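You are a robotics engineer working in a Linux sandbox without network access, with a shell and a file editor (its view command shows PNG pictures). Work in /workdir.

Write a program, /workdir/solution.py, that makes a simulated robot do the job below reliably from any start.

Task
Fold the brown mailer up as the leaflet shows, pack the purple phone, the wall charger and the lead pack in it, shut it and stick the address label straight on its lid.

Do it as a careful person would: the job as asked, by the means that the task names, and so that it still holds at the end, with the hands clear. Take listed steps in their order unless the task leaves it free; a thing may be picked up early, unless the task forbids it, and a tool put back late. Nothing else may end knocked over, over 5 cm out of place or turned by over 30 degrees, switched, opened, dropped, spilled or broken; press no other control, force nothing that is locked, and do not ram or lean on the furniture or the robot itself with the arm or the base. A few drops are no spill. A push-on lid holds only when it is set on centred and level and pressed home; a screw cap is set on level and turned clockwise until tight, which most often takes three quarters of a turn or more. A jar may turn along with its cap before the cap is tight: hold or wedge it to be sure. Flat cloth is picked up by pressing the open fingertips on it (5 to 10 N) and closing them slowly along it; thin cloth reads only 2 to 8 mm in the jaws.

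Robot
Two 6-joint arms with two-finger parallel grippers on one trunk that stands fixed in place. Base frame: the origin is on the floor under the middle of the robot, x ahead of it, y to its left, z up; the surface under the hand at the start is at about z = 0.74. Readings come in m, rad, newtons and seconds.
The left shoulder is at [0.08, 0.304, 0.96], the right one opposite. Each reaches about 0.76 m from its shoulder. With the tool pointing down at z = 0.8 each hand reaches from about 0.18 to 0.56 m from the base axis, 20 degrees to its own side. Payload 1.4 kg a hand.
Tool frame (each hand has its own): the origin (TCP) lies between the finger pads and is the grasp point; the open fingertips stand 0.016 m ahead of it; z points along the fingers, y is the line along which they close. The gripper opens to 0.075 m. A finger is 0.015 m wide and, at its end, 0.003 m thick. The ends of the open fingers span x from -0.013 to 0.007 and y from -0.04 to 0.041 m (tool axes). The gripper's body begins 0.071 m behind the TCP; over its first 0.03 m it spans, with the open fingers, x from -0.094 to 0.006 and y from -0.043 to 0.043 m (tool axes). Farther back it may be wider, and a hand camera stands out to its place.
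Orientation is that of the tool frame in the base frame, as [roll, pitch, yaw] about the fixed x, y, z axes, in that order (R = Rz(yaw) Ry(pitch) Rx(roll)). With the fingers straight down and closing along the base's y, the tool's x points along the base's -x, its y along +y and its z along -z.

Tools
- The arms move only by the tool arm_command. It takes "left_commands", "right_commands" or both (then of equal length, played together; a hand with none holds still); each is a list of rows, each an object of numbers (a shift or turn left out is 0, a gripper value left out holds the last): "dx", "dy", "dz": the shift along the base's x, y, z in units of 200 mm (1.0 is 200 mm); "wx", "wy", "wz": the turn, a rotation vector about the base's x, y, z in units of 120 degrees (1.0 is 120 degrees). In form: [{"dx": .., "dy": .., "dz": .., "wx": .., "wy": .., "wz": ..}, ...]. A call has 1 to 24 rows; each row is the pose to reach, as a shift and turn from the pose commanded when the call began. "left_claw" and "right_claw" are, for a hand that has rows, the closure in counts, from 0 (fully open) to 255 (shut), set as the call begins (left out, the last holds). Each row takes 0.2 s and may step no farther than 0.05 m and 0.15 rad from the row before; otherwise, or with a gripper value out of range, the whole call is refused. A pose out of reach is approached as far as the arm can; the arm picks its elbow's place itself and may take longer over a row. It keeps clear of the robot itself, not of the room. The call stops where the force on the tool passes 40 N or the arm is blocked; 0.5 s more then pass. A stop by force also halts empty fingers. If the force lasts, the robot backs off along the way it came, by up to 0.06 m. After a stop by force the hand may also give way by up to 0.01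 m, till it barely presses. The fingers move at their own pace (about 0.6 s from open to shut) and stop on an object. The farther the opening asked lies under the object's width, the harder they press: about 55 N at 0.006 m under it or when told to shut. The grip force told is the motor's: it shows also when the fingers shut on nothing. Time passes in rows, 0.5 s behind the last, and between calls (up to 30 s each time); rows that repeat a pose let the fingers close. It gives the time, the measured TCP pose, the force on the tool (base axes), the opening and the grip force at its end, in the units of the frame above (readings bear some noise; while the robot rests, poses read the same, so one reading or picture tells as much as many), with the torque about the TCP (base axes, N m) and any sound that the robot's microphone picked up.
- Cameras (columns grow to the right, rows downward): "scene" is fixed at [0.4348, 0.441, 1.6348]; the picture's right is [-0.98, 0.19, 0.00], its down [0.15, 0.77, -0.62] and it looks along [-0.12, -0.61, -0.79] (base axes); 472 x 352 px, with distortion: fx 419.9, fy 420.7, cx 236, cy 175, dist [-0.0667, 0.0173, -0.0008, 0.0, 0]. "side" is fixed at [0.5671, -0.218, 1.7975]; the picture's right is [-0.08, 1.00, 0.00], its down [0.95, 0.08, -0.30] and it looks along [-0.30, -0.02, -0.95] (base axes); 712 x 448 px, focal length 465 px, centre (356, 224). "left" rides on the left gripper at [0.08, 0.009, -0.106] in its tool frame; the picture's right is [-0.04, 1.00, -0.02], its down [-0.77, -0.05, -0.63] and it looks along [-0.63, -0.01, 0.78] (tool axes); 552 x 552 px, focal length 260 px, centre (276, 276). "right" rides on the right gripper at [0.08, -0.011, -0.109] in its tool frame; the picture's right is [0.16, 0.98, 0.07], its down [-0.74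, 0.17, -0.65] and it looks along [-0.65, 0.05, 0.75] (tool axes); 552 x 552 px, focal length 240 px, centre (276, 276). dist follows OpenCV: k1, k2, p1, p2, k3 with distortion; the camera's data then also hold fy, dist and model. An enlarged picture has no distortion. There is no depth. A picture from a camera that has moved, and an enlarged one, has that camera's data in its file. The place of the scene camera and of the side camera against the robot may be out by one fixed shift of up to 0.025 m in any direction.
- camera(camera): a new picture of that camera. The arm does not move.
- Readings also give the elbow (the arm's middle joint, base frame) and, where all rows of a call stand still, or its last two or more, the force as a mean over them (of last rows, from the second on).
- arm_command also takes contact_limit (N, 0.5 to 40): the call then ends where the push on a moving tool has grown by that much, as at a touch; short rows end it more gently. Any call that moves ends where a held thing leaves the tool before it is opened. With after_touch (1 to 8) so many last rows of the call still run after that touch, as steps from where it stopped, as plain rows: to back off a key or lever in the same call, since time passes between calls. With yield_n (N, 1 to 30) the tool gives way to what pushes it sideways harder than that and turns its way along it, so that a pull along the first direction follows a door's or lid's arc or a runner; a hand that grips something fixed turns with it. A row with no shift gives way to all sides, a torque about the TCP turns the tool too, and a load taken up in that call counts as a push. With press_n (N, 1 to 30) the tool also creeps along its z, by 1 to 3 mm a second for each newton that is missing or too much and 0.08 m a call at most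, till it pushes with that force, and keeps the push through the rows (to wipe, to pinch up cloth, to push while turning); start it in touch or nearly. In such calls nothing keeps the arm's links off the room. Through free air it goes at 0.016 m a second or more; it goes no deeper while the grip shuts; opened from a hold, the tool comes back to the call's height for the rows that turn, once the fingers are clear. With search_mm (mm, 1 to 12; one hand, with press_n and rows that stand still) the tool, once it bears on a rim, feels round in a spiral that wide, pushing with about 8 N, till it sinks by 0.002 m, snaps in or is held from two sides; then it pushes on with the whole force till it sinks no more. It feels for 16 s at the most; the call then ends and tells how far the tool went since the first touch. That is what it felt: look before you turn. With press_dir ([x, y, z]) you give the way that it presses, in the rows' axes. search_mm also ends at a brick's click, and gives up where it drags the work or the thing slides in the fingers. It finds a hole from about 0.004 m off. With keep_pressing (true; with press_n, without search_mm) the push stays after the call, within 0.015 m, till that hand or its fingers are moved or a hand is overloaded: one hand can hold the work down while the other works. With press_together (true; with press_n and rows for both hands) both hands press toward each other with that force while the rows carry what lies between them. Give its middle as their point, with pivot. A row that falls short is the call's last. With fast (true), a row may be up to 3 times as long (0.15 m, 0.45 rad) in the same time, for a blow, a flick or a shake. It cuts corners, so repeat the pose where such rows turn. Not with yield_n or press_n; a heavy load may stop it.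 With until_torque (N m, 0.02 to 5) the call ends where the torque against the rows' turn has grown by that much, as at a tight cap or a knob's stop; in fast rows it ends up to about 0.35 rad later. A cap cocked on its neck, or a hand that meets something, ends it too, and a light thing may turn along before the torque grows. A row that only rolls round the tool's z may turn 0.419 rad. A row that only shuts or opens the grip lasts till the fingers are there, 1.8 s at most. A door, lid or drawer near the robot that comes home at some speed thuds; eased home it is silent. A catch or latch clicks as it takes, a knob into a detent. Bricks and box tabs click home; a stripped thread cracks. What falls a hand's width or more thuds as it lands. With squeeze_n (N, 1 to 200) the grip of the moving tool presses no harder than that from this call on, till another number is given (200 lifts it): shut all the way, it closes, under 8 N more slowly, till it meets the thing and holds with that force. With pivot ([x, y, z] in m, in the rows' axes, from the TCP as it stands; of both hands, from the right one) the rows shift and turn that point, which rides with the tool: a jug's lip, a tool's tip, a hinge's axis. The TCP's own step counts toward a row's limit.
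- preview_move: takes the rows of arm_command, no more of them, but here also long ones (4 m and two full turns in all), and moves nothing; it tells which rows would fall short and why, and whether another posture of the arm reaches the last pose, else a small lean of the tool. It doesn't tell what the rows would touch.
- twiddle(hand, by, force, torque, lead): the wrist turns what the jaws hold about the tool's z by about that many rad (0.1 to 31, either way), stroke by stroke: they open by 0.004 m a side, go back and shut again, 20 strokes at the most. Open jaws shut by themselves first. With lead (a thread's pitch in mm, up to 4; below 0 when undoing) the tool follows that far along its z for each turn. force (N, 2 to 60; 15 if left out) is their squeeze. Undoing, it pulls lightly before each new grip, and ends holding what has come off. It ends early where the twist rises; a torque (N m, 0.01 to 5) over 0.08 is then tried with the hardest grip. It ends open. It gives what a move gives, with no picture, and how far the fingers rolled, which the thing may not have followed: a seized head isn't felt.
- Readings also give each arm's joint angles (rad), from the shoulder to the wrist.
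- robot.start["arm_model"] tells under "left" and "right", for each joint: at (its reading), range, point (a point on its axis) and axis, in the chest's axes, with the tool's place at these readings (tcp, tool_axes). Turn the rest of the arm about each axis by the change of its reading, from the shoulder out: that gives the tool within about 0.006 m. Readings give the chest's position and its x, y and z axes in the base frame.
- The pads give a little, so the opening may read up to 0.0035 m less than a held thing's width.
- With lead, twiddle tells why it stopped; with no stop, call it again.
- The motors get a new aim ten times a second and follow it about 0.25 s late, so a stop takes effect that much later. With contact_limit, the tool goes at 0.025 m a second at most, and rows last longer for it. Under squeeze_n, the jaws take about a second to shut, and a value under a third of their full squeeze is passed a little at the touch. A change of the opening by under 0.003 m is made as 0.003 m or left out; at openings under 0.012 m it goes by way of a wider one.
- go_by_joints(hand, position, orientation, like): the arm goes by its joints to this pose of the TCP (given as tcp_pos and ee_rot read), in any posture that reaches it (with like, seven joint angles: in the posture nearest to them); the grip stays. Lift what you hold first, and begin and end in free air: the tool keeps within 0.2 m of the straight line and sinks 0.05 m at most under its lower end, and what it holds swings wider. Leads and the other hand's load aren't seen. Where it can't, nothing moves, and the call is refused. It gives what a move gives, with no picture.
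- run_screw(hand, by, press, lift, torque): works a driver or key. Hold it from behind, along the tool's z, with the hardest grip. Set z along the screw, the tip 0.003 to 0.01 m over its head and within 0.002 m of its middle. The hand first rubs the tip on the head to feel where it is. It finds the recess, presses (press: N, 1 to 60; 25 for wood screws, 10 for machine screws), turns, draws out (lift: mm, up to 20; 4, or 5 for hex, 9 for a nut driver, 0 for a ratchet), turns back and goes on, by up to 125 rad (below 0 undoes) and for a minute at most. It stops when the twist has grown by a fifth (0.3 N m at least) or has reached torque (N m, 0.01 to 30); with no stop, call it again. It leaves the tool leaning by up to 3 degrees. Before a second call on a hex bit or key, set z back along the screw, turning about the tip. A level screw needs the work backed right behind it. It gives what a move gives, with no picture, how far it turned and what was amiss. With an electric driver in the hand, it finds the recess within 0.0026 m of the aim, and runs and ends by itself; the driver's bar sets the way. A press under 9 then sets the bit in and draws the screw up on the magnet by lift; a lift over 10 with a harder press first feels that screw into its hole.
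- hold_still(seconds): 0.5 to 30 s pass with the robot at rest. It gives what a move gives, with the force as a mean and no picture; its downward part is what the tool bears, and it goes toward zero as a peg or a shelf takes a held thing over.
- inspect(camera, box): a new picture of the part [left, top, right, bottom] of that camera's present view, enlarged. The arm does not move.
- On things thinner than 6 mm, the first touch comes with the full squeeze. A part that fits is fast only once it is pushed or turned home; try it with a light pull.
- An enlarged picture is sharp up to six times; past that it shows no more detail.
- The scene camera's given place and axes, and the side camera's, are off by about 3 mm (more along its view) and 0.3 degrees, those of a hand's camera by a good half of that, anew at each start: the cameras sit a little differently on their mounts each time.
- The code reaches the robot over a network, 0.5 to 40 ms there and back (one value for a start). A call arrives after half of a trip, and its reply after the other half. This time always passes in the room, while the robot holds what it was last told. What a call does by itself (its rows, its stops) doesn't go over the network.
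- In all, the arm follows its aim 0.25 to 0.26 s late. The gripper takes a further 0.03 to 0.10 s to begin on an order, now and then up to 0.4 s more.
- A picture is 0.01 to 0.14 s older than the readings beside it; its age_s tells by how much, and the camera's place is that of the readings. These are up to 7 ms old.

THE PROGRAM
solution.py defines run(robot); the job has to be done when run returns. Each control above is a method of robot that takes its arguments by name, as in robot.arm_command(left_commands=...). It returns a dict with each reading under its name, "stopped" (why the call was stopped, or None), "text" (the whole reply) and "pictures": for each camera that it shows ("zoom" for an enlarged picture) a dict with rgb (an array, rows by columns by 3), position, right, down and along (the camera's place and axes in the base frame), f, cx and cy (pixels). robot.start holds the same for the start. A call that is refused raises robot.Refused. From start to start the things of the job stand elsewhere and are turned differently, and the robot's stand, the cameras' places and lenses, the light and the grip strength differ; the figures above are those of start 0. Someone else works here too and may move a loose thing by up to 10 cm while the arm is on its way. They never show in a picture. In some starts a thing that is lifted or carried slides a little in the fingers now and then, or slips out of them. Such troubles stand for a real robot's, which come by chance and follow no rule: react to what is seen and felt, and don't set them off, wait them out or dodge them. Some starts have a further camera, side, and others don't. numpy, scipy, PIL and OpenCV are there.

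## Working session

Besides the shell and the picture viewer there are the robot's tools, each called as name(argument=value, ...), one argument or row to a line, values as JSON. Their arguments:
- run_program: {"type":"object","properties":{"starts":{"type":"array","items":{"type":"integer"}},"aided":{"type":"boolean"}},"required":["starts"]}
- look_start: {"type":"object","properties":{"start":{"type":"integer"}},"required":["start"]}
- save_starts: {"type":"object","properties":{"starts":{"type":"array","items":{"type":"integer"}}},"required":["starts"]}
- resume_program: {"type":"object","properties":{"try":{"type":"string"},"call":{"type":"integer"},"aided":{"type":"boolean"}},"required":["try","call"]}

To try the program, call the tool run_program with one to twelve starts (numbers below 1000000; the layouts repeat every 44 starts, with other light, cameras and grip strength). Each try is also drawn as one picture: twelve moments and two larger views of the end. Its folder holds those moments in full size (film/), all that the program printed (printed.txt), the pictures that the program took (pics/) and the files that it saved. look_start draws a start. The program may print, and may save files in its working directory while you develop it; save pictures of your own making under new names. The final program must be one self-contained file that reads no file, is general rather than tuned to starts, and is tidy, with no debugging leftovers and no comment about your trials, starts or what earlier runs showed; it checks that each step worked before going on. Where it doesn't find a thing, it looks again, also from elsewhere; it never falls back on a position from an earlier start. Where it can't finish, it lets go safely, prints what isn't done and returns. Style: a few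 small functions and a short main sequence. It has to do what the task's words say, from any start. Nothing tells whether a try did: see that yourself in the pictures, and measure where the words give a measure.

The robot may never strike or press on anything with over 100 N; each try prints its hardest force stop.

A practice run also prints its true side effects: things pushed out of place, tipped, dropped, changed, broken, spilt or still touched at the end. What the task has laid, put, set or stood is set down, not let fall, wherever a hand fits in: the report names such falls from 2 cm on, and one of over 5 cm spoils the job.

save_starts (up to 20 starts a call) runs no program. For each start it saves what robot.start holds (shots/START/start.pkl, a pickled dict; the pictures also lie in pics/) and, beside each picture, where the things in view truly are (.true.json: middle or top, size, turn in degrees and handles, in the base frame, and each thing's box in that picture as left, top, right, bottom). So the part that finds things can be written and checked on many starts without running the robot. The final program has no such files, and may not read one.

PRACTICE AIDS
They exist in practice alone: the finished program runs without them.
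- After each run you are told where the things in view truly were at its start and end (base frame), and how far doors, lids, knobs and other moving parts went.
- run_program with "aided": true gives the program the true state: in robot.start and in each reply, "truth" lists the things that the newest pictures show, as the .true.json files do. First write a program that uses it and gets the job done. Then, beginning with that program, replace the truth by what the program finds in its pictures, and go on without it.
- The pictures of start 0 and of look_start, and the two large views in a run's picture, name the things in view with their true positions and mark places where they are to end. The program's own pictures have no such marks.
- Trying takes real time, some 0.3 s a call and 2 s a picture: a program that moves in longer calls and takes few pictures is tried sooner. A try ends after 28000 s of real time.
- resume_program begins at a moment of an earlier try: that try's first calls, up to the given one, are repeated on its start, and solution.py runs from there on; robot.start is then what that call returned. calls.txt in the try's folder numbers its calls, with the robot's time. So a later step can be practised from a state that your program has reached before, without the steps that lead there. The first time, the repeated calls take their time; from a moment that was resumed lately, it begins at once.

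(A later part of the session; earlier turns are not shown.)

```bash
cd /workdir && ls src && wc -l src/* && cat do && cat build && cat show
```

```text
1_geometry.py
2_arms.py
3_cameras.py
4_mailer.py
5_survey.py
6_bench.py
7_poses.py
8_planning.py
90_things.py
91_walls.py
92_lid.py
93_main.py
   110 src/1_geometry.py
   320 src/2_arms.py
   138 src/3_cameras.py
   218 src/4_mailer.py
   159 src/5_survey.py
   192 src/6_bench.py
   137 src/7_poses.py
   102 src/8_planning.py
   263 src/90_things.py
   308 src/91_walls.py
   220 src/92_lid.py
    58 src/93_main.py
  2225 total
#!/bin/bash
# usage: ./do "step;step args" [quiet]   builds and makes solution.py a runner of these steps
/workdir/build
cat > /workdir/solution.py <<F
import sys;sys.path.insert(0,'/workdir/dev')
import harness
def run(robot):
    harness.G.cheat=$([ -z "$2" ] && echo False || echo True)
    harness.G.peek="$3".split()
    harness.steps(robot,"""$1""")
F
#!/bin/bash
LC_ALL=C; cat /workdir/src/[0-9]*.py > /workdir/dev/sol.py
#!/usr/bin/env python3
import sys,re,glob
s=''.join(open(f).read() for f in sorted(glob.glob('/workdir/src/*.py')))
for n in sys.argv[1:]:
    for m in re.finditer(r'^( *)def %s\(.*\n(?:\n*\1 .*\n)+'%n,s,re.M):print(m.group())
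```

```bash
cd /workdir && grep -n "^def \|^class \|^    def " src/*.py | sed 's/src\///' | awk -F: '{printf "%s:%s %s\n",$1,$2,$3}' | cut -c1-110 | head -260
```

```text
1_geometry.py:16 class Trouble(Exception)
1_geometry.py:20 def require(condition, otherwise)
1_geometry.py:34 def sin(degrees)
1_geometry.py:38 def cos(degrees)
1_geometry.py:42 def unit(v)
1_geometry.py:46 def dot(a, b)
1_geometry.py:50 def rot(v)
1_geometry.py:54 def rotvec(R)
1_geometry.py:58 def frame(R, p=(0, 0, 0))
1_geometry.py:64 def shift(x=0.0, y=0.0, z=0.0)
1_geometry.py:68 def turn(axis, degrees, about=(0, 0, 0))
1_geometry.py:73 def nudge(v)
1_geometry.py:78 def offset(A, B)
1_geometry.py:83 def apart(A, B, lever=150)
1_geometry.py:88 def between(A, B, t)
1_geometry.py:93 def apply(M, points)
1_geometry.py:97 def yaw(M)
1_geometry.py:101 def grid(*axes)
1_geometry.py:105 def sample(image, pixels)
2_arms.py:26 class Arm
2_arms.py:29     def __init__(self, start, name)
2_arms.py:47     def read(self, reply)
2_arms.py:53     def locate(self, tcp)
2_arms.py:56     def chain(self, q)
2_arms.py:66     def inverse(self, pose)
2_arms.py:82     def levers(self, q)
2_arms.py:87     def weight(self, q)
2_arms.py:95     def sag(self, q, way=0)
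2_arms.py:100     def links(self)
2_arms.py:103     def forward(self, links)
2_arms.py:107     def pose(self)
2_arms.py:111     def goal(self)
2_arms.py:115     def force(self)
2_arms.py:121     def solve(self, goal)
2_arms.py:127     def posture(self, goal)
2_arms.py:139     def balls(self, q, gap, as_read=False)
2_arms.py:148     def command(self, q, push)
2_arms.py:160 def hand(point, camera, lean=0.0, toward=0.0)
2_arms.py:165 def down(newtons)
2_arms.py:169 def off_body(points)
2_arms.py:175 def curve(start, end, bows, step)
2_arms.py:183 def way_out(arm, clearance)
2_arms.py:189 class Rig
2_arms.py:192     def __init__(self, robot)
2_arms.py:198     def arm(self, side)
2_arms.py:201     def take(self, reply)
2_arms.py:206     def restate(self, arm, tcp)
2_arms.py:213     def send(self, poses, options)
2_arms.py:231     def play(self, paths, settle=1, gap=None, **options)
2_arms.py:253     def move(self, routes, speed=80.0, settle=1, **options)
2_arms.py:271     def grip(self, gap, *arms, settle=2, **options)
2_arms.py:274     def grip_card(self, *arms)
2_arms.py:278     def room(self, arm, gap, obstacles)
2_arms.py:294     def swing(self, arm, goal, obstacles, gap=None)
3_cameras.py:8 def chroma_of(tones)
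3_cameras.py:12 class View
3_cameras.py:15     def __init__(self, picture, pose, palette, balls)
3_cameras.py:31     def paint(self, tint, mat)
3_cameras.py:37     def palette(self, card, mat)
3_cameras.py:42     def shows(self, kind)
3_cameras.py:60     def project(self, points)
3_cameras.py:64     def sees(self, points)
3_cameras.py:72     def card_edges(self, points, along, across, bare, radius)
3_cameras.py:93 def told_pose(picture)
3_cameras.py:98 class Cameras
3_cameras.py:101     def __init__(self, rig)
3_cameras.py:113     def pose(self, name)
3_cameras.py:117     def look(self, name, points=None)
3_cameras.py:133     def views(self, points, afar=False)
4_mailer.py:31 def part(panel, side=1)
4_mailer.py:35 def lineage(panel)
4_mailer.py:40 def fold(panel, *degrees)
4_mailer.py:48 class Panel
4_mailer.py:51     def __init__(self, name)
4_mailer.py:63     def covers(self, points)
4_mailer.py:72 class Mailer
4_mailer.py:75     def __init__(self, pose, angles=None)
4_mailer.py:80     def angle(self, panel, side=1)
4_mailer.py:83     def lid(self)
4_mailer.py:87     def roll(self, side)
4_mailer.py:91     def is_rolled(self, side)
4_mailer.py:94     def is_tucked(self)
4_mailer.py:97     def frame(self, panel, side=1)
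4_mailer.py:100     def points(self)
4_mailer.py:103     def hinge(self, panel, side)
4_mailer.py:109     def rim(self, panel, side)
4_mailer.py:115     def trace(self, eye, points, parts)
4_mailer.py:127     def edges(self, view, rim, radius, outline=False, parts=PARTS)
4_mailer.py:143     def scan(self, views, panel, side)
4_mailer.py:163     def fit(self, views, radii, leeway, give, outline=False)
4_mailer.py:196     def track(self, views, table, guesses)
5_survey.py:13 def block(pose, *size, step=12)
5_survey.py:18 def distance(points, others)
5_survey.py:22 def surroundings(shape, near, far)
5_survey.py:31 def cells_about(pose, length, width, step)
5_survey.py:35 def from_above(views, colour, cells)
5_survey.py:42 def match(cells, evidence, inside, outside, angles, allowed=True)
5_survey.py:60 def find_blank(view, height)
5_survey.py:66 def find_mat(views, height)
5_survey.py:73 def find_leaflet(views, mat)
5_survey.py:82 def find_item(views, name, cells, allowed, *more)
5_survey.py:84     def evidence(points, power)
5_survey.py:96 def label_shape()
5_survey.py:102 def find_feeder(views, mat)
5_survey.py:110 def find_label(views, about, size)
5_survey.py:118 def fit_blank(view, pose)
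5_survey.py:126 def sighting_poses(rig, arm, seat, target, obstacles, count=9)
5_survey.py:140 def calibrate(cameras, sightings, blank)
5_survey.py:142     def placed(errors)
5_survey.py:145     def misfits(errors)
6_bench.py:7 class Bench(Rig)
6_bench.py:10     def __init__(self, robot)
6_bench.py:18     def item_points(self, but=None)
6_bench.py:21     def standing(self)
6_bench.py:26     def obstacles(self)
6_bench.py:29     def ease(self, arm, pose, gap=0, newtons=0, things=None, berth=20)
6_bench.py:39     def inside_mat(self, points)
6_bench.py:43     def go(self, arm, goal, gap=None)
6_bench.py:46     def work(self, routes, **options)
6_bench.py:53     def approach(self, goals, gap)
6_bench.py:64     def release(self, *arms, gap=30, retreat=50)
6_bench.py:75     def stand_by(self, *arms, lean=12, spread=250)
6_bench.py:82     def overview(self, afar=False, **stance)
6_bench.py:86     def measure(self, side=0, **expected)
6_bench.py:100 def locate_blank(bench)
6_bench.py:108 def sight_blank(cameras, name, blank)
6_bench.py:121 def calibrate_on_blank(bench)
6_bench.py:149 def map_room(bench)
6_bench.py:165 def spot_item(bench, views, name, cells, before)
6_bench.py:179 def find_items(bench)
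7_poses.py:3 def mirror(pose, side)
7_poses.py:7 def pinch(x, y, toward, camera=-90)
7_poses.py:12 def back(distance)
7_poses.py:16 def above(pose)
7_poses.py:21 def turned_like(other, pose)
7_poses.py:25 def edge_grip(height, tilt=0)
7_poses.py:30 def edge_push(angle, gap, short=0)
7_poses.py:35 def front_twist(angle, height=45)
7_poses.py:39 def front_hold(side, angle=87)
7_poses.py:43 def tipped(angle)
7_poses.py:48 def ear_hold(side, wall, ear=0, slant=30)
7_poses.py:52 def ear_sweep(side, end)
7_poses.py:60     def beside(angle, off, lean, toward, height, radius=42)
7_poses.py:67 def roller(side, point, lean, gap=0, slant=37)
7_poses.py:72 def flap_entry(side)
7_poses.py:77 def under_flap(side, outer, top, off, lean, gap=0)
7_poses.py:81 def wall_press(side, y, height)
7_poses.py:86 def lid_push(angle)
7_poses.py:90 def wing_hold(side, lid, wing)
7_poses.py:94 def wing_fork(side, lid, x, out, swivel, gap)
7_poses.py:99 def tuck_hold(lid, tuck)
7_poses.py:103 def tuck_hook(lid, off)
7_poses.py:108 def tuck_fork(lid, tuck, along=30)
7_poses.py:116 def backstop(y, x=-5, height=45)
7_poses.py:120 def dab(side, x, y, height)
7_poses.py:124 def grasp(lean)
7_poses.py:129 def in_box(side, height)
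7_poses.py:133 def label_hold(swing, camera, elevation, y=0, z=0)
8_planning.py:6 def shape(**angles)
8_planning.py:10 def stages()
8_planning.py:12     def holding(side)
8_planning.py:15     def ears(side)
8_planning.py:18     def rolling(side)
8_planning.py:22     def flap(side)
8_planning.py:26     def packing(side)
8_planning.py:30     def wing(side)
8_planning.py:59 def margins(bench, spot, points, poses, way)
8_planning.py:68 def choose_spot(bench, last, stage)
8_planning.py:85 def plan_spots(bench)
8_planning.py:92 def work_area(bench)
90_things.py:7 def azimuth(v)
90_things.py:11 def room_at(bench, arm, pose, things)
90_things.py:15 def grasps(bench, name, leans, skews=(0,))
90_things.py:24 def has_stayed(bench, name)
90_things.py:34 def carry(bench, name, arm, lean, pose, place, rise=HOVER)
90_things.py:62 def rake(bench, name)
90_things.py:64     def stroke(arm, veer, beyond)
90_things.py:71     def merit(way)
90_things.py:85 def footprints(name, places)
90_things.py:91 def free_places(bench, name, needed)
90_things.py:105 def vacant(bench, name, places)
90_things.py:111 def middle_places(bench, name)
90_things.py:117 def seats(bench, name)
90_things.py:124 def rides(bench, name)
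90_things.py:128 def in_the_way(bench, name, needed)
90_things.py:132 def nearest_first(bench)
90_things.py:136 def relocate(bench, name, places, leans=())
90_things.py:138     def reaches(arm, place, lean)
90_things.py:151 def park(bench, name, needed, leans=())
90_things.py:160 def pack(bench)
90_things.py:162     def is_inside(name)
90_things.py:184 def fingertip(arm, point)
90_things.py:190 def slide_route(bench, goal)
90_things.py:192     def through(*stops)
90_things.py:196     def merit(route)
90_things.py:208 def slide_along(bench, route)
90_things.py:210     def count(arm, track)
90_things.py:240 def clear_route(bench, route, later)
90_things.py:248 def bring_blank(bench)
91_walls.py:3 def lift_front_edge(bench, tilt)
91_walls.py:21 def crease_front_wall(bench)
91_walls.py:48 def raise_front_wall(bench)
91_walls.py:59 def steer(bench, spot, *arms)
91_walls.py:70 def retrieve(bench, spot)
91_walls.py:72     def merit(way)
91_walls.py:88 def hold(bench, side, spot)
91_walls.py:110 def lift_back_wall(bench)
91_walls.py:130 def take_back_ear(bench, side)
91_walls.py:138 def raise_back_wall(bench)
91_walls.py:165 def fold_ear(bench, side, panel)
91_walls.py:178 def lean_lid_back(bench)
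91_walls.py:187 def lift_side_flap(bench, side, pivot)
91_walls.py:204 def catch_side_wall(bench, side)
91_walls.py:206     def behind(angle, off=0)
91_walls.py:216 def raise_side_wall(bench, side, pivot)
91_walls.py:231 def hold_back_wall_upright(bench)
91_walls.py:246 def roll_in(bench, side, stops)
91_walls.py:257 def rock_again(bench, side)
91_walls.py:264 def click_in(bench, side)
91_walls.py:278 def fold_left_side(bench)
91_walls.py:291 def fold_right_side(bench)
91_walls.py:303 def place_for_packing(bench)
92_lid.py:3 def both(bench, pose, *stops)
92_lid.py:8 def close_gently(bench, *arms)
92_lid.py:15 def twist_wings(bench)
92_lid.py:30 def squeeze_wings(bench, first)
92_lid.py:35     def step(arms, gap, force, *stops, settle=2)
92_lid.py:53 def fold_wings(bench)
92_lid.py:54     def least()
92_lid.py:69 def fold_tuck(bench)
92_lid.py:87 def open_lid(bench)
92_lid.py:97 def tuck_in(bench)
92_lid.py:117 def shut_lid(bench)
92_lid.py:138 def spot_label(bench, about, size)
92_lid.py:143 def take_label(bench)
92_lid.py:145     def route(way)
92_lid.py:171 def label_slip(bench, way)
92_lid.py:189 def lay_label(bench, way)
92_lid.py:206 def stick_label(bench)
93_main.py:10 def put_back(bench, arm)
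93_main.py:19 def let_go(bench)
93_main.py:28 def take_stock(bench)
93_main.py:41 def achieve(bench, steps)
93_main.py:54 def run(robot)
```

```bash
cd /workdir && cat src/6_bench.py src/7_poses.py src/8_planning.py
```

```text
# ---------------------------------------------------------------- the work place

ASIDE = {"lean": 0, "spread": 400}
STANCES = ({}, {"lean": 28, "spread": 160}, ASIDE)


class Bench(Rig):
    """The robot with what it knows of its work place."""

    def __init__(self, robot):
        super().__init__(robot)
        self.cameras = Cameras(self)
        self.box = self.label = self.mat = self.holder = None
        self.items, self.spots, self.packed, self.labelled = {}, {}, [], False
        self.fixtures = cKDTree(np.vstack([block(shift(400, 0, self.table + 70), 500, 1200, 0),
                                           block(shift(590, 0, self.table + 200), 0, 1200, 300)]))

    def item_points(self, but=None):
        return [block(pose, *ITEMS[name][1:]) for name, pose in self.items.items() if name != but]

    def standing(self):
        """What stands up from the table."""
        points = self.box.points()
        return np.vstack([self.fixtures.data, points[points[:, 2] > self.table + 20]])

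    def obstacles(self):
        return np.vstack([self.fixtures.data, *self.item_points()] + ([self.box.points()] if self.box else []))

    def ease(self, arm, pose, gap=0, newtons=0, things=None, berth=20):
        """How many mm a pose, pressing down with a force, has to spare: of reach and of room."""
        q, spare = arm.solve(pose)
        if spare < -30:
            return spare
        centres, radii = arm.balls(q, gap)
        aimed = arm.balls(np.clip(q + arm.levers(q) @ down(newtons) / STIFFNESS, arm.low, arm.high), gap, True)[0]
        free = np.minimum((things or self.fixtures).query(centres)[0] - 5, off_body(aimed) - berth)
        return min(spare, (free - radii).min())

    def inside_mat(self, points):
        """How far points lie inside the mat's edge."""
        return (MAT / 2 - np.abs(apply(inv(self.mat), points)[..., :2])).min(-1)

    def go(self, arm, goal, gap=None):
        self.swing(arm, goal, self.obstacles(), gap)

    def work(self, routes, **options):
        """Moves along routes that are given in the mailer's axes."""
        def placed(stop):
            pose, push = stop if isinstance(stop, tuple) else (stop, NO_PUSH)
            return self.box.pose @ pose, self.box.pose[:3, :3] @ push
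        self.move({arm: [placed(stop) for stop in route] for arm, route in routes.items()}, **options)

    def approach(self, goals, gap):
        """Brings hands to poses in the mailer's axes, and follows it if it has moved meanwhile."""
        for _ in range(3):
            before = self.box.pose
            for arm, goal in goals.items():
                self.go(arm, before @ goal, gap)
            self.measure()
            if apart(before, self.box.pose) < 20:
                return
        raise Trouble("the mailer does not stay put")

    def release(self, *arms, gap=30, retreat=50):
        """Lets go and draws back along the fingers, or more steeply where the reach ends."""
        def way_back(arm):
            ends = [shift(z=retreat * rise) @ arm.goal @ back(retreat * (1 - rise)) for rise in (0, 0.4, 0.8)]
            return [max(ends + [arm.goal], key=lambda end: min(self.ease(arm, end, gap), 5) - 8 * (apart(end, arm.goal) < 1))]
        self.move({arm: [arm.pose] for arm in arms}, settle=0)
        self.grip(max(gap, *(arm.gap + 14 for arm in arms)), *arms, squeeze_n=200)
        self.move({arm: way_back(arm) for arm in arms}, settle=0)
        if self.holder in arms:
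            self.holder = None

    def stand_by(self, *arms, lean=12, spread=250):
        """Takes arms up and aside, to where their cameras overlook the table."""
        for arm in arms or self.arms:
            goal = hand((290, -spread * arm.side, 995 + 2.5 * lean), 180 + 25 * arm.side, lean, 180)
            if apart(arm.goal, goal) > 5:
                self.go(arm, goal, 20)

    def overview(self, afar=False, **stance):
        self.stand_by(**stance)
        return self.cameras.views(block(shift(450, -80, self.table), 750, 1100, 0), afar)

    def measure(self, side=0, **expected):
        """Fits the mailer to new pictures.

        expected gives the angles that some hinges should have by now, on one side or both;
        several angles stand for the ways in which a step may have ended.
        """
        box = self.box
        guesses = np.tile(box.angles, (max(map(np.size, expected.values()), default=1), 1))
        for panel, each in product(expected, [side] if side else [1, -1]):
            guesses[:, part(panel, each)] = expected[panel]
        views = self.cameras.views(np.vstack([Mailer(box.pose, guess).points() for guess in guesses]))
        require(box.track(views, self.table, guesses), "the mailer was lost from sight")


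def locate_blank(bench):
    for stance in STANCES:
        score, pose = max((find_blank(view, bench.table) for view in bench.overview(**stance)), key=lambda f: f[0])
        if score > 1.1:
            return pose
    raise Trouble("the flat mailer was not found")


def sight_blank(cameras, name, blank):
    """Where a camera is against the blank, or None; its colours are balanced on the card."""
    view = cameras.look(name, apply(blank, BLANK) if name in cameras.fixed else None)
    card, mat = (points[view.sees(points)] for points in (apply(blank, BLANK), apply(blank, ROUND_BLANK)))
    if min(len(card), len(mat)) < 100:
        return None
    view.paint(view.palette(card, mat)[0], None)
    seen = fit_blank(view, blank)
    if seen is not None:
        cameras.palettes[name] = view.palette(*(apply(seen @ inv(blank), points) for points in (card, mat)))
        return inv(seen) @ view.pose


def calibrate_on_blank(bench):
    """Looks at the flat blank from many sides to learn where the hands and cameras truly are."""
    cameras, blank, sightings = bench.cameras, locate_blank(bench), []
    before = {name: sight_blank(cameras, name, blank) for name in cameras.fixed}
    views = bench.overview(afar=True)
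    bench.fixtures = cKDTree(np.vstack([bench.fixtures.data, find_leaflet(views, find_mat(views, bench.table)[1])]))
    for arm in bench.arms:
        target = (blank @ BLANK_MIDDLE)[:3, 3]
        for pose in sighting_poses(bench, arm, cameras.seats[arm.name], target, bench.obstacles()):
            with suppress(Trouble):
                bench.go(arm, pose, 4)
            eye = sight_blank(cameras, arm.name, blank)
            if eye is not None:
                sightings.append((arm, arm.links, eye))
        bench.stand_by(arm)
    blank, misfits = calibrate(cameras, sightings, blank) if sightings else (blank, [])
    good = [arm for (arm, _, _), misfit in zip(sightings, misfits) if misfit < 3]
    require(min(map(good.count, bench.arms)) > 5, "the arms could not be calibrated")
    cameras.trusted = list(cameras.carriers)
    for name in cameras.fixed:
        eye = sight_blank(cameras, name, blank)
        if eye is not None:
            require(before[name] is None or apart(inv(before[name]), inv(eye)) < 12, "the mailer has been moved")
            cameras.fixes[name] = inv(cameras.seats[name]) @ blank @ eye
            cameras.trusted.append(name)
    bench.box, bench.table = Mailer(blank), blank[2, 3]


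def map_room(bench):
    """Finds the mat and the label, and notes what must not be touched: the feeder and the leaflet behind the mat."""
    views = bench.overview(lean=0)
    for stance in STANCES:
        views += bench.overview(**stance)
        mat_score, mat = find_mat(views, bench.table)
        feeder_score, about = find_feeder(views, mat)
        score, label = find_label(views, about, 170)
        if mat_score > 0.3 and feeder_score > 1 and score > (0.4 if stance is ASIDE else 0.7):
            feeder = block(label @ shift(0, 41, -LABEL_HEIGHT / 2), 120, 118, LABEL_HEIGHT)
            bench.mat, bench.label = mat, label
            bench.fixtures = cKDTree(np.vstack([feeder, block(label, 60, 85, 0), find_leaflet(views, mat)]))
            return
    raise Trouble("the mat and the label were not found")


def spot_item(bench, views, name, cells, before):
    """Seeks a thing on the mat, else beside it near where it was; notes its pose and returns whether it was found."""
    cells = cells * LEVEL + (bench.table + 8) * UP
    free = distance(cells, np.vstack([bench.fixtures.data, *bench.item_points(but=name)])) > 15
    score, pose = find_item(views, name, cells, free & (bench.inside_mat(cells) > -10), "thing")
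    found = score > 0.35
    if before is not None and not (found and bench.inside_mat(pose[:3, 3]) > -5):
        score, pose = find_item(views, name, cells, free & (norm(cells - before[:3, 3], axis=2) < 125))
        found = score > (0.15 if name == "phone" else 0.4)
    if found:
        bench.items[name] = pose
    return found


def find_items(bench):
    """Finds the things that are still to be packed."""
    views, before, cells = [], bench.items, cells_about(bench.mat, *MAT + 300, 3)
    for stance in STANCES:
        views += bench.overview(**stance)
        bench.items = {}
        missing = [name for name in ITEMS
                   if name not in bench.packed and not spot_item(bench, views, name, cells, before.get(name))]
        bench.items = before | bench.items
        if not missing:
            return
    raise Trouble("not found: " + ", ".join(missing))


# ---------------------------------------------------------------- the hands' poses, in the mailer's axes

def mirror(pose, side):
    return np.diag([side, 1, 1, 1]) @ pose @ np.diag([1, side, 1, 1])


def pinch(x, y, toward, camera=-90):
    """A hand that lies in the flat blank's plane, with the card between its fingers."""
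    return hand((x, y, MID), toward + camera, 90, toward)


def back(distance):
    return shift(z=-distance)


def above(pose):
    """Where a slanting hand starts from to pinch an upright wall."""
    return shift(z=30) @ pose @ back(40)


def turned_like(other, pose):
    return frame(other[:3, :3], pose[:3, 3])


def edge_grip(height, tilt=0):
    """One fingertip on the front crease, the other on the table before the front wall's edge."""
    return turn(-X_AXIS, tilt, (0, -50, 0)) @ hand((50, -85.5, height + 3), 0, 40, 0)


def edge_push(angle, gap, short=0):
    """Open fingers, with the outer one's pad against the edge of the slanting front wall."""
    return hand((50, gap / 2 - short - 56 - 62 * cos(angle), max(62 * sin(angle) - 22, 6)), 0, 40, 0)


def front_twist(angle, height=45):
    return fold("front", angle) @ pinch(50, -56 - height, -50, 90)


def front_hold(side, angle=87):
    return mirror(fold("front", angle) @ pinch(55, -101, -41, 90), side)


def tipped(angle):
    """Tips the blank over its right rear edge."""
    return turn((-83, 163, 0), angle, (219, 40, 0))


def ear_hold(side, wall, ear=0, slant=30):
    return mirror(fold("back_ear", wall, ear) @ pinch(122, 98, slant) @ back(-9), side)


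def ear_sweep(side, end):
    """Shut fingers that push an ear round nearly onto its wall, passing under the lid's wing, and leave upward."""
    if end > 0:
        stops = [(0, 36, 43, -25, 18), (30, 11, 43, -38, 16), (60, 6, 40, -50, 16), (85, 5, 36, -60, 19),
                 (110, 4, 32, -70, 22), (130, 3, 32, -78, 22), (152, 2, 33, -85, 21)]
    else:
        stops = [(angle, off, 20, 0, 28) for angle, off in ((0, 20), (30, 8), (60, 6), (85, 5), (110, 4), (130, 4), (148, 3))]

    def beside(angle, off, lean, toward, height, radius=42):
        x, y = radius * cos(angle) + off * sin(angle), off * cos(angle) - radius * sin(angle)
        return mirror(hand((88.4 + x, end * (58 + y), height), -158, lean, toward), side)
    there = [beside(*stops[0][:4], 45, 80)] + [beside(*stop) for stop in stops]
    return there, [beside(*stop[:4], 28) for stop in stops[-2:1:-1]] + [beside(*stops[2][:4], 85, 50)]


def roller(side, point, lean, gap=0, slant=37):
    """A hand that closes across the side wall, with its inner finger at a point."""
    return mirror(shift(*point) @ turn(Y_AXIS, lean) @ hand((0, 0, 0), -90, slant, -90) @ shift(y=-gap / 2), side)


def flap_entry(side):
    """Shut fingers that come down beside the side flap and slip under its raised edge."""
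    return [roller(side, (x, -5, z), 47) for x, z in ((245, 70), (238, 20), (199, 11))]


def under_flap(side, outer, top, off, lean, gap=0):
    return roller(side, apply(fold("inner", outer, top, top), (197, -5, -off)), lean, gap)


def wall_press(side, y, height):
    """Shut fingers whose ends lie across the rolled wall's top."""
    return mirror(hand((88, y, height), 0, 8, -90), side)


def lid_push(angle):
    return hand(apply(fold("lid", 86, angle), (55, 215, 6)), -140, 35, -60)


def wing_hold(side, lid, wing):
    return mirror(fold("wing", 88, lid, wing) @ pinch(118, 184, 22), side)


def wing_fork(side, lid, x, out, swivel, gap):
    """Open fingers from the side: one on the wing, this far out from the lid, the other behind it."""
    return mirror(fold("lid", 88, lid) @ shift(x, 192, out) @ turn(Y_AXIS, swivel) @ pinch(0, 0, 22) @ shift(y=-gap / 2), side)


def tuck_hold(lid, tuck):
    return fold("tuck", 89, lid, tuck) @ pinch(35, 262, 50)


def tuck_hook(lid, off):
    """Shut fingers under the tuck flap of a lid that leans forward."""
    return hand(apply(fold("tuck", 89, lid, 55), (45, 262, off)), -140, 42 + lid / 5, -50)


def tuck_fork(lid, tuck, along=30):
    """Fingers 42 mm apart that cradle the corner between lid and tuck flap, one of them this far along the flap."""
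    depth = along * sin(tuck)
    swivel = np.degrees(np.arccos((depth + 1) / 42))
    corner = fold("lid", 89, lid) @ shift(0, 229 + along * cos(tuck), depth)
    return corner @ turn(X_AXIS, -swivel) @ pinch(0, 0, 22 + lid / 6) @ shift(y=-21)


def backstop(y, x=-5, height=45):
    return hand((x, y, height), 180, 50, 172)


def dab(side, x, y, height):
    return hand((x, y, height), -120, 15, -25) if side > 0 else hand((x, y, height), 200, 35, 165)


def grasp(lean):
    """In a thing's own axes: the hand that takes it across its width."""
    return hand((0, 0, -3.5), 0, lean, 0)


def in_box(side, height):
    return shift(0, 6, height) @ turn(UP, 90 - 90 * side)


def label_hold(swing, camera, elevation, y=0, z=0):
    """In the label's axes: the hand that pinches its near end, moved ahead and up."""
    return shift(y=-30) @ turn(UP, swing) @ hand((0, y, z), camera, 90 - elevation, -90)


# ---------------------------------------------------------------- where to work

AMPLE = 15


def shape(**angles):
    return Mailer(np.eye(4), np.array([angles.get(panel, 0.0) for panel, _ in PARTS])).points()[::4]


def stages():
    """For each stage of the work, the mailer's shape and the hardest poses: side, pose, gap and force downward."""
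    def holding(side):
        return [(side, front_hold(side), 0, 12), (side, above(front_hold(side)), 40, 0)]

    def ears(side):
        return [(side, ear_sweep(side, end)[0][i], 0, 0) for end in (1, -1) for i in (0, 3, -1)] + holding(-side)

    def rolling(side):
        return [(side, under_flap(side, 90, 52, 0, 0, 66), 66, 2), (side, roller(side, (89, 2, 25), -8, 0, 41), 30, 5),
                (side, wall_press(side, -10, 64), 0, 11)]

    def flap(side):
        poses = [(side, pose, 0, 0) for pose in flap_entry(side)]
        return poses + [(side, under_flap(side, 68, 6, 2, 28, 66), 66, 0)] + rolling(side) + holding(-side)[:1]

    def packing(side):
        poses = in_box(side, 10) @ grasp(0), in_box(side, 90) @ grasp(0), front_hold(side), wing_hold(side, -20, 22)
        return [(side, pose, 50, 0) for pose in poses]

    def wing(side):
        return [(side, pose, 50, 0) for pose in (
            wing_hold(side, -20, 22) @ back(50), wing_hold(side, -20, 89), wing_fork(side, -17, 145, 22, -76, 56),
            wing_fork(side, -14, 80, 36, -70, 56), wing_fork(side, -12, 52, 18, -5, 17))]

    flat, fronted, walled = shape(), shape(front=90), shape(front=90, back=88, lid=-38)
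    erect = shape(front=90, back=90, lid=-30, front_ear=90, back_ear=90, outer=90, top=90, inner=90)
    leaving = 1, front_hold(1) @ back(50), 30, 0
    return {
        "front lift": (flat, [(1, edge_grip(-1, -4), 75, 16), (1, edge_grip(-1, 43), 60, 16),
                              (-1, dab(-1, -55, 0, 3), 0, 9)]),
        "front crease": (fronted, [(1, front_twist(145), 7, 9), (1, front_twist(92), 0, 7)]),
        "back lift": (fronted, [*((-1, tipped(13) @ ear_hold(-1, 0, 20, -8) @ back(far), 60, 0) for far in (0, 60)),
                                (-1, ear_hold(-1, 90), 0, 4), leaving]),
        "back crease": (walled, [*((-1, ear_hold(-1, 86, -12) @ back(far), 30, 0) for far in (0, 45)), *holding(1),
                                 (-1, ear_hold(-1, 153, -30), 0, 8), (-1, ear_hold(-1, 110, -5), 0, 8), leaving]),
        "left ears": (walled, ears(-1)),
        "left flap": (walled, flap(-1)),
        "left roll": (walled, [*rolling(-1), (1, above(ear_hold(1, 72, 0, 34)), 50, 0), leaving, holding(-1)[1],
                               (1, ear_hold(1, 72, 0, 34) @ back(20), 50, 0), (1, ear_hold(1, 95, 0, 34), 0, 5)]),
        "right ears": (walled, ears(1) + [(1, lid_push(-38), 0, 0)]),
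        "right flap": (walled, flap(1)),
        "packing": (erect, packing(1) + packing(-1)),
        "lid": (erect, [*wing(1), *wing(-1), (1, tuck_hold(-20, 28), 50, 0), (1, tuck_hold(-30, 105), 0, 3),
                        (1, tuck_hold(25, 50), 0, 3), (1, tuck_fork(10, 64) @ back(35), 42, 0),
                        (1, tuck_fork(69, 114), 42, 0), (-1, backstop(80), 0, 0), (-1, dab(-1, 30, 25, 63), 0, 5),
                        (1, LABEL_PLACE @ label_hold(0, 0, 30, -30, 16), 12, 0)])}


def margins(bench, spot, points, poses, way):
    """What each of the hands' poses has to spare with the mailer at a spot, and the mailer itself on its way there."""
    yield from (bench.ease(bench.arm(side), spot @ pose, *rest) for side, pose, *rest in poses)
    yield bench.inside_mat(apply(spot, [(x, points[:, 1].min(), 0) for x in (0, 60)])).min()
    for pose in way:
        gap = bench.fixtures.query(apply(pose, points), distance_upper_bound=30)[0].min()
        yield min(gap - 8, 4 * gap - 50)


def choose_spot(bench, last, stage):
    """The mailer's pose, near the middle and the last spot if there is one, at which the hands' poses are easiest."""
    middle = shift(385, 0, bench.table) @ turn(UP, -90)
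    near = middle if last is None else between(last, middle, 0.5)
    spots = grid(range(280, 450, 10), range(-120, 130 if last is None else 210, 20), range(-130, -45, 5)).reshape(-1, 3)
    costs = norm((spots - (*near[:2, 3], yaw(near))) * (1, 1, 3), axis=1) / 20
    best = (-np.inf, None)
    for cost, (x, y, angle) in zip(np.sort(costs), spots[costs.argsort()]):
        spot, least = shift(x, y, bench.table) @ turn(UP, angle), AMPLE
        if AMPLE - cost <= best[0]:
            break
        way = [spot] if last is None else (between(last, spot, t) for t in (1, 0.5, 0.75, 0.25))
        if all((least := min(least, margin)) - cost > best[0] for margin in margins(bench, spot, *stage, way)):
            best = least - cost, spot
    return best[1]


def plan_spots(bench):
    """The arms' reach is short, so the mailer is moved a little from stage to stage."""
    spot = None
    for name, stage in stages().items():
        spot = bench.spots[name] = choose_spot(bench, spot, stage)


def work_area(bench):
    """Low points that the mailer and the hands pass through before it is packed, or that its open lid will screen."""
    points = [block(bench.spots["packing"] @ shift(y=100), 350, 440, 0)]
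    for name, (outline, poses) in list(stages().items())[:-1]:
        points.append(apply(bench.spots[name], outline))
        for side, pose, gap, _ in poses:
            centres, radii = bench.arm(side).balls(bench.arm(side).solve(bench.spots[name] @ pose)[0], gap)
            points.append(centres - np.outer(radii, UP))
    return np.array([point for point in np.vstack(points) if point[2] < bench.table + 30])
```

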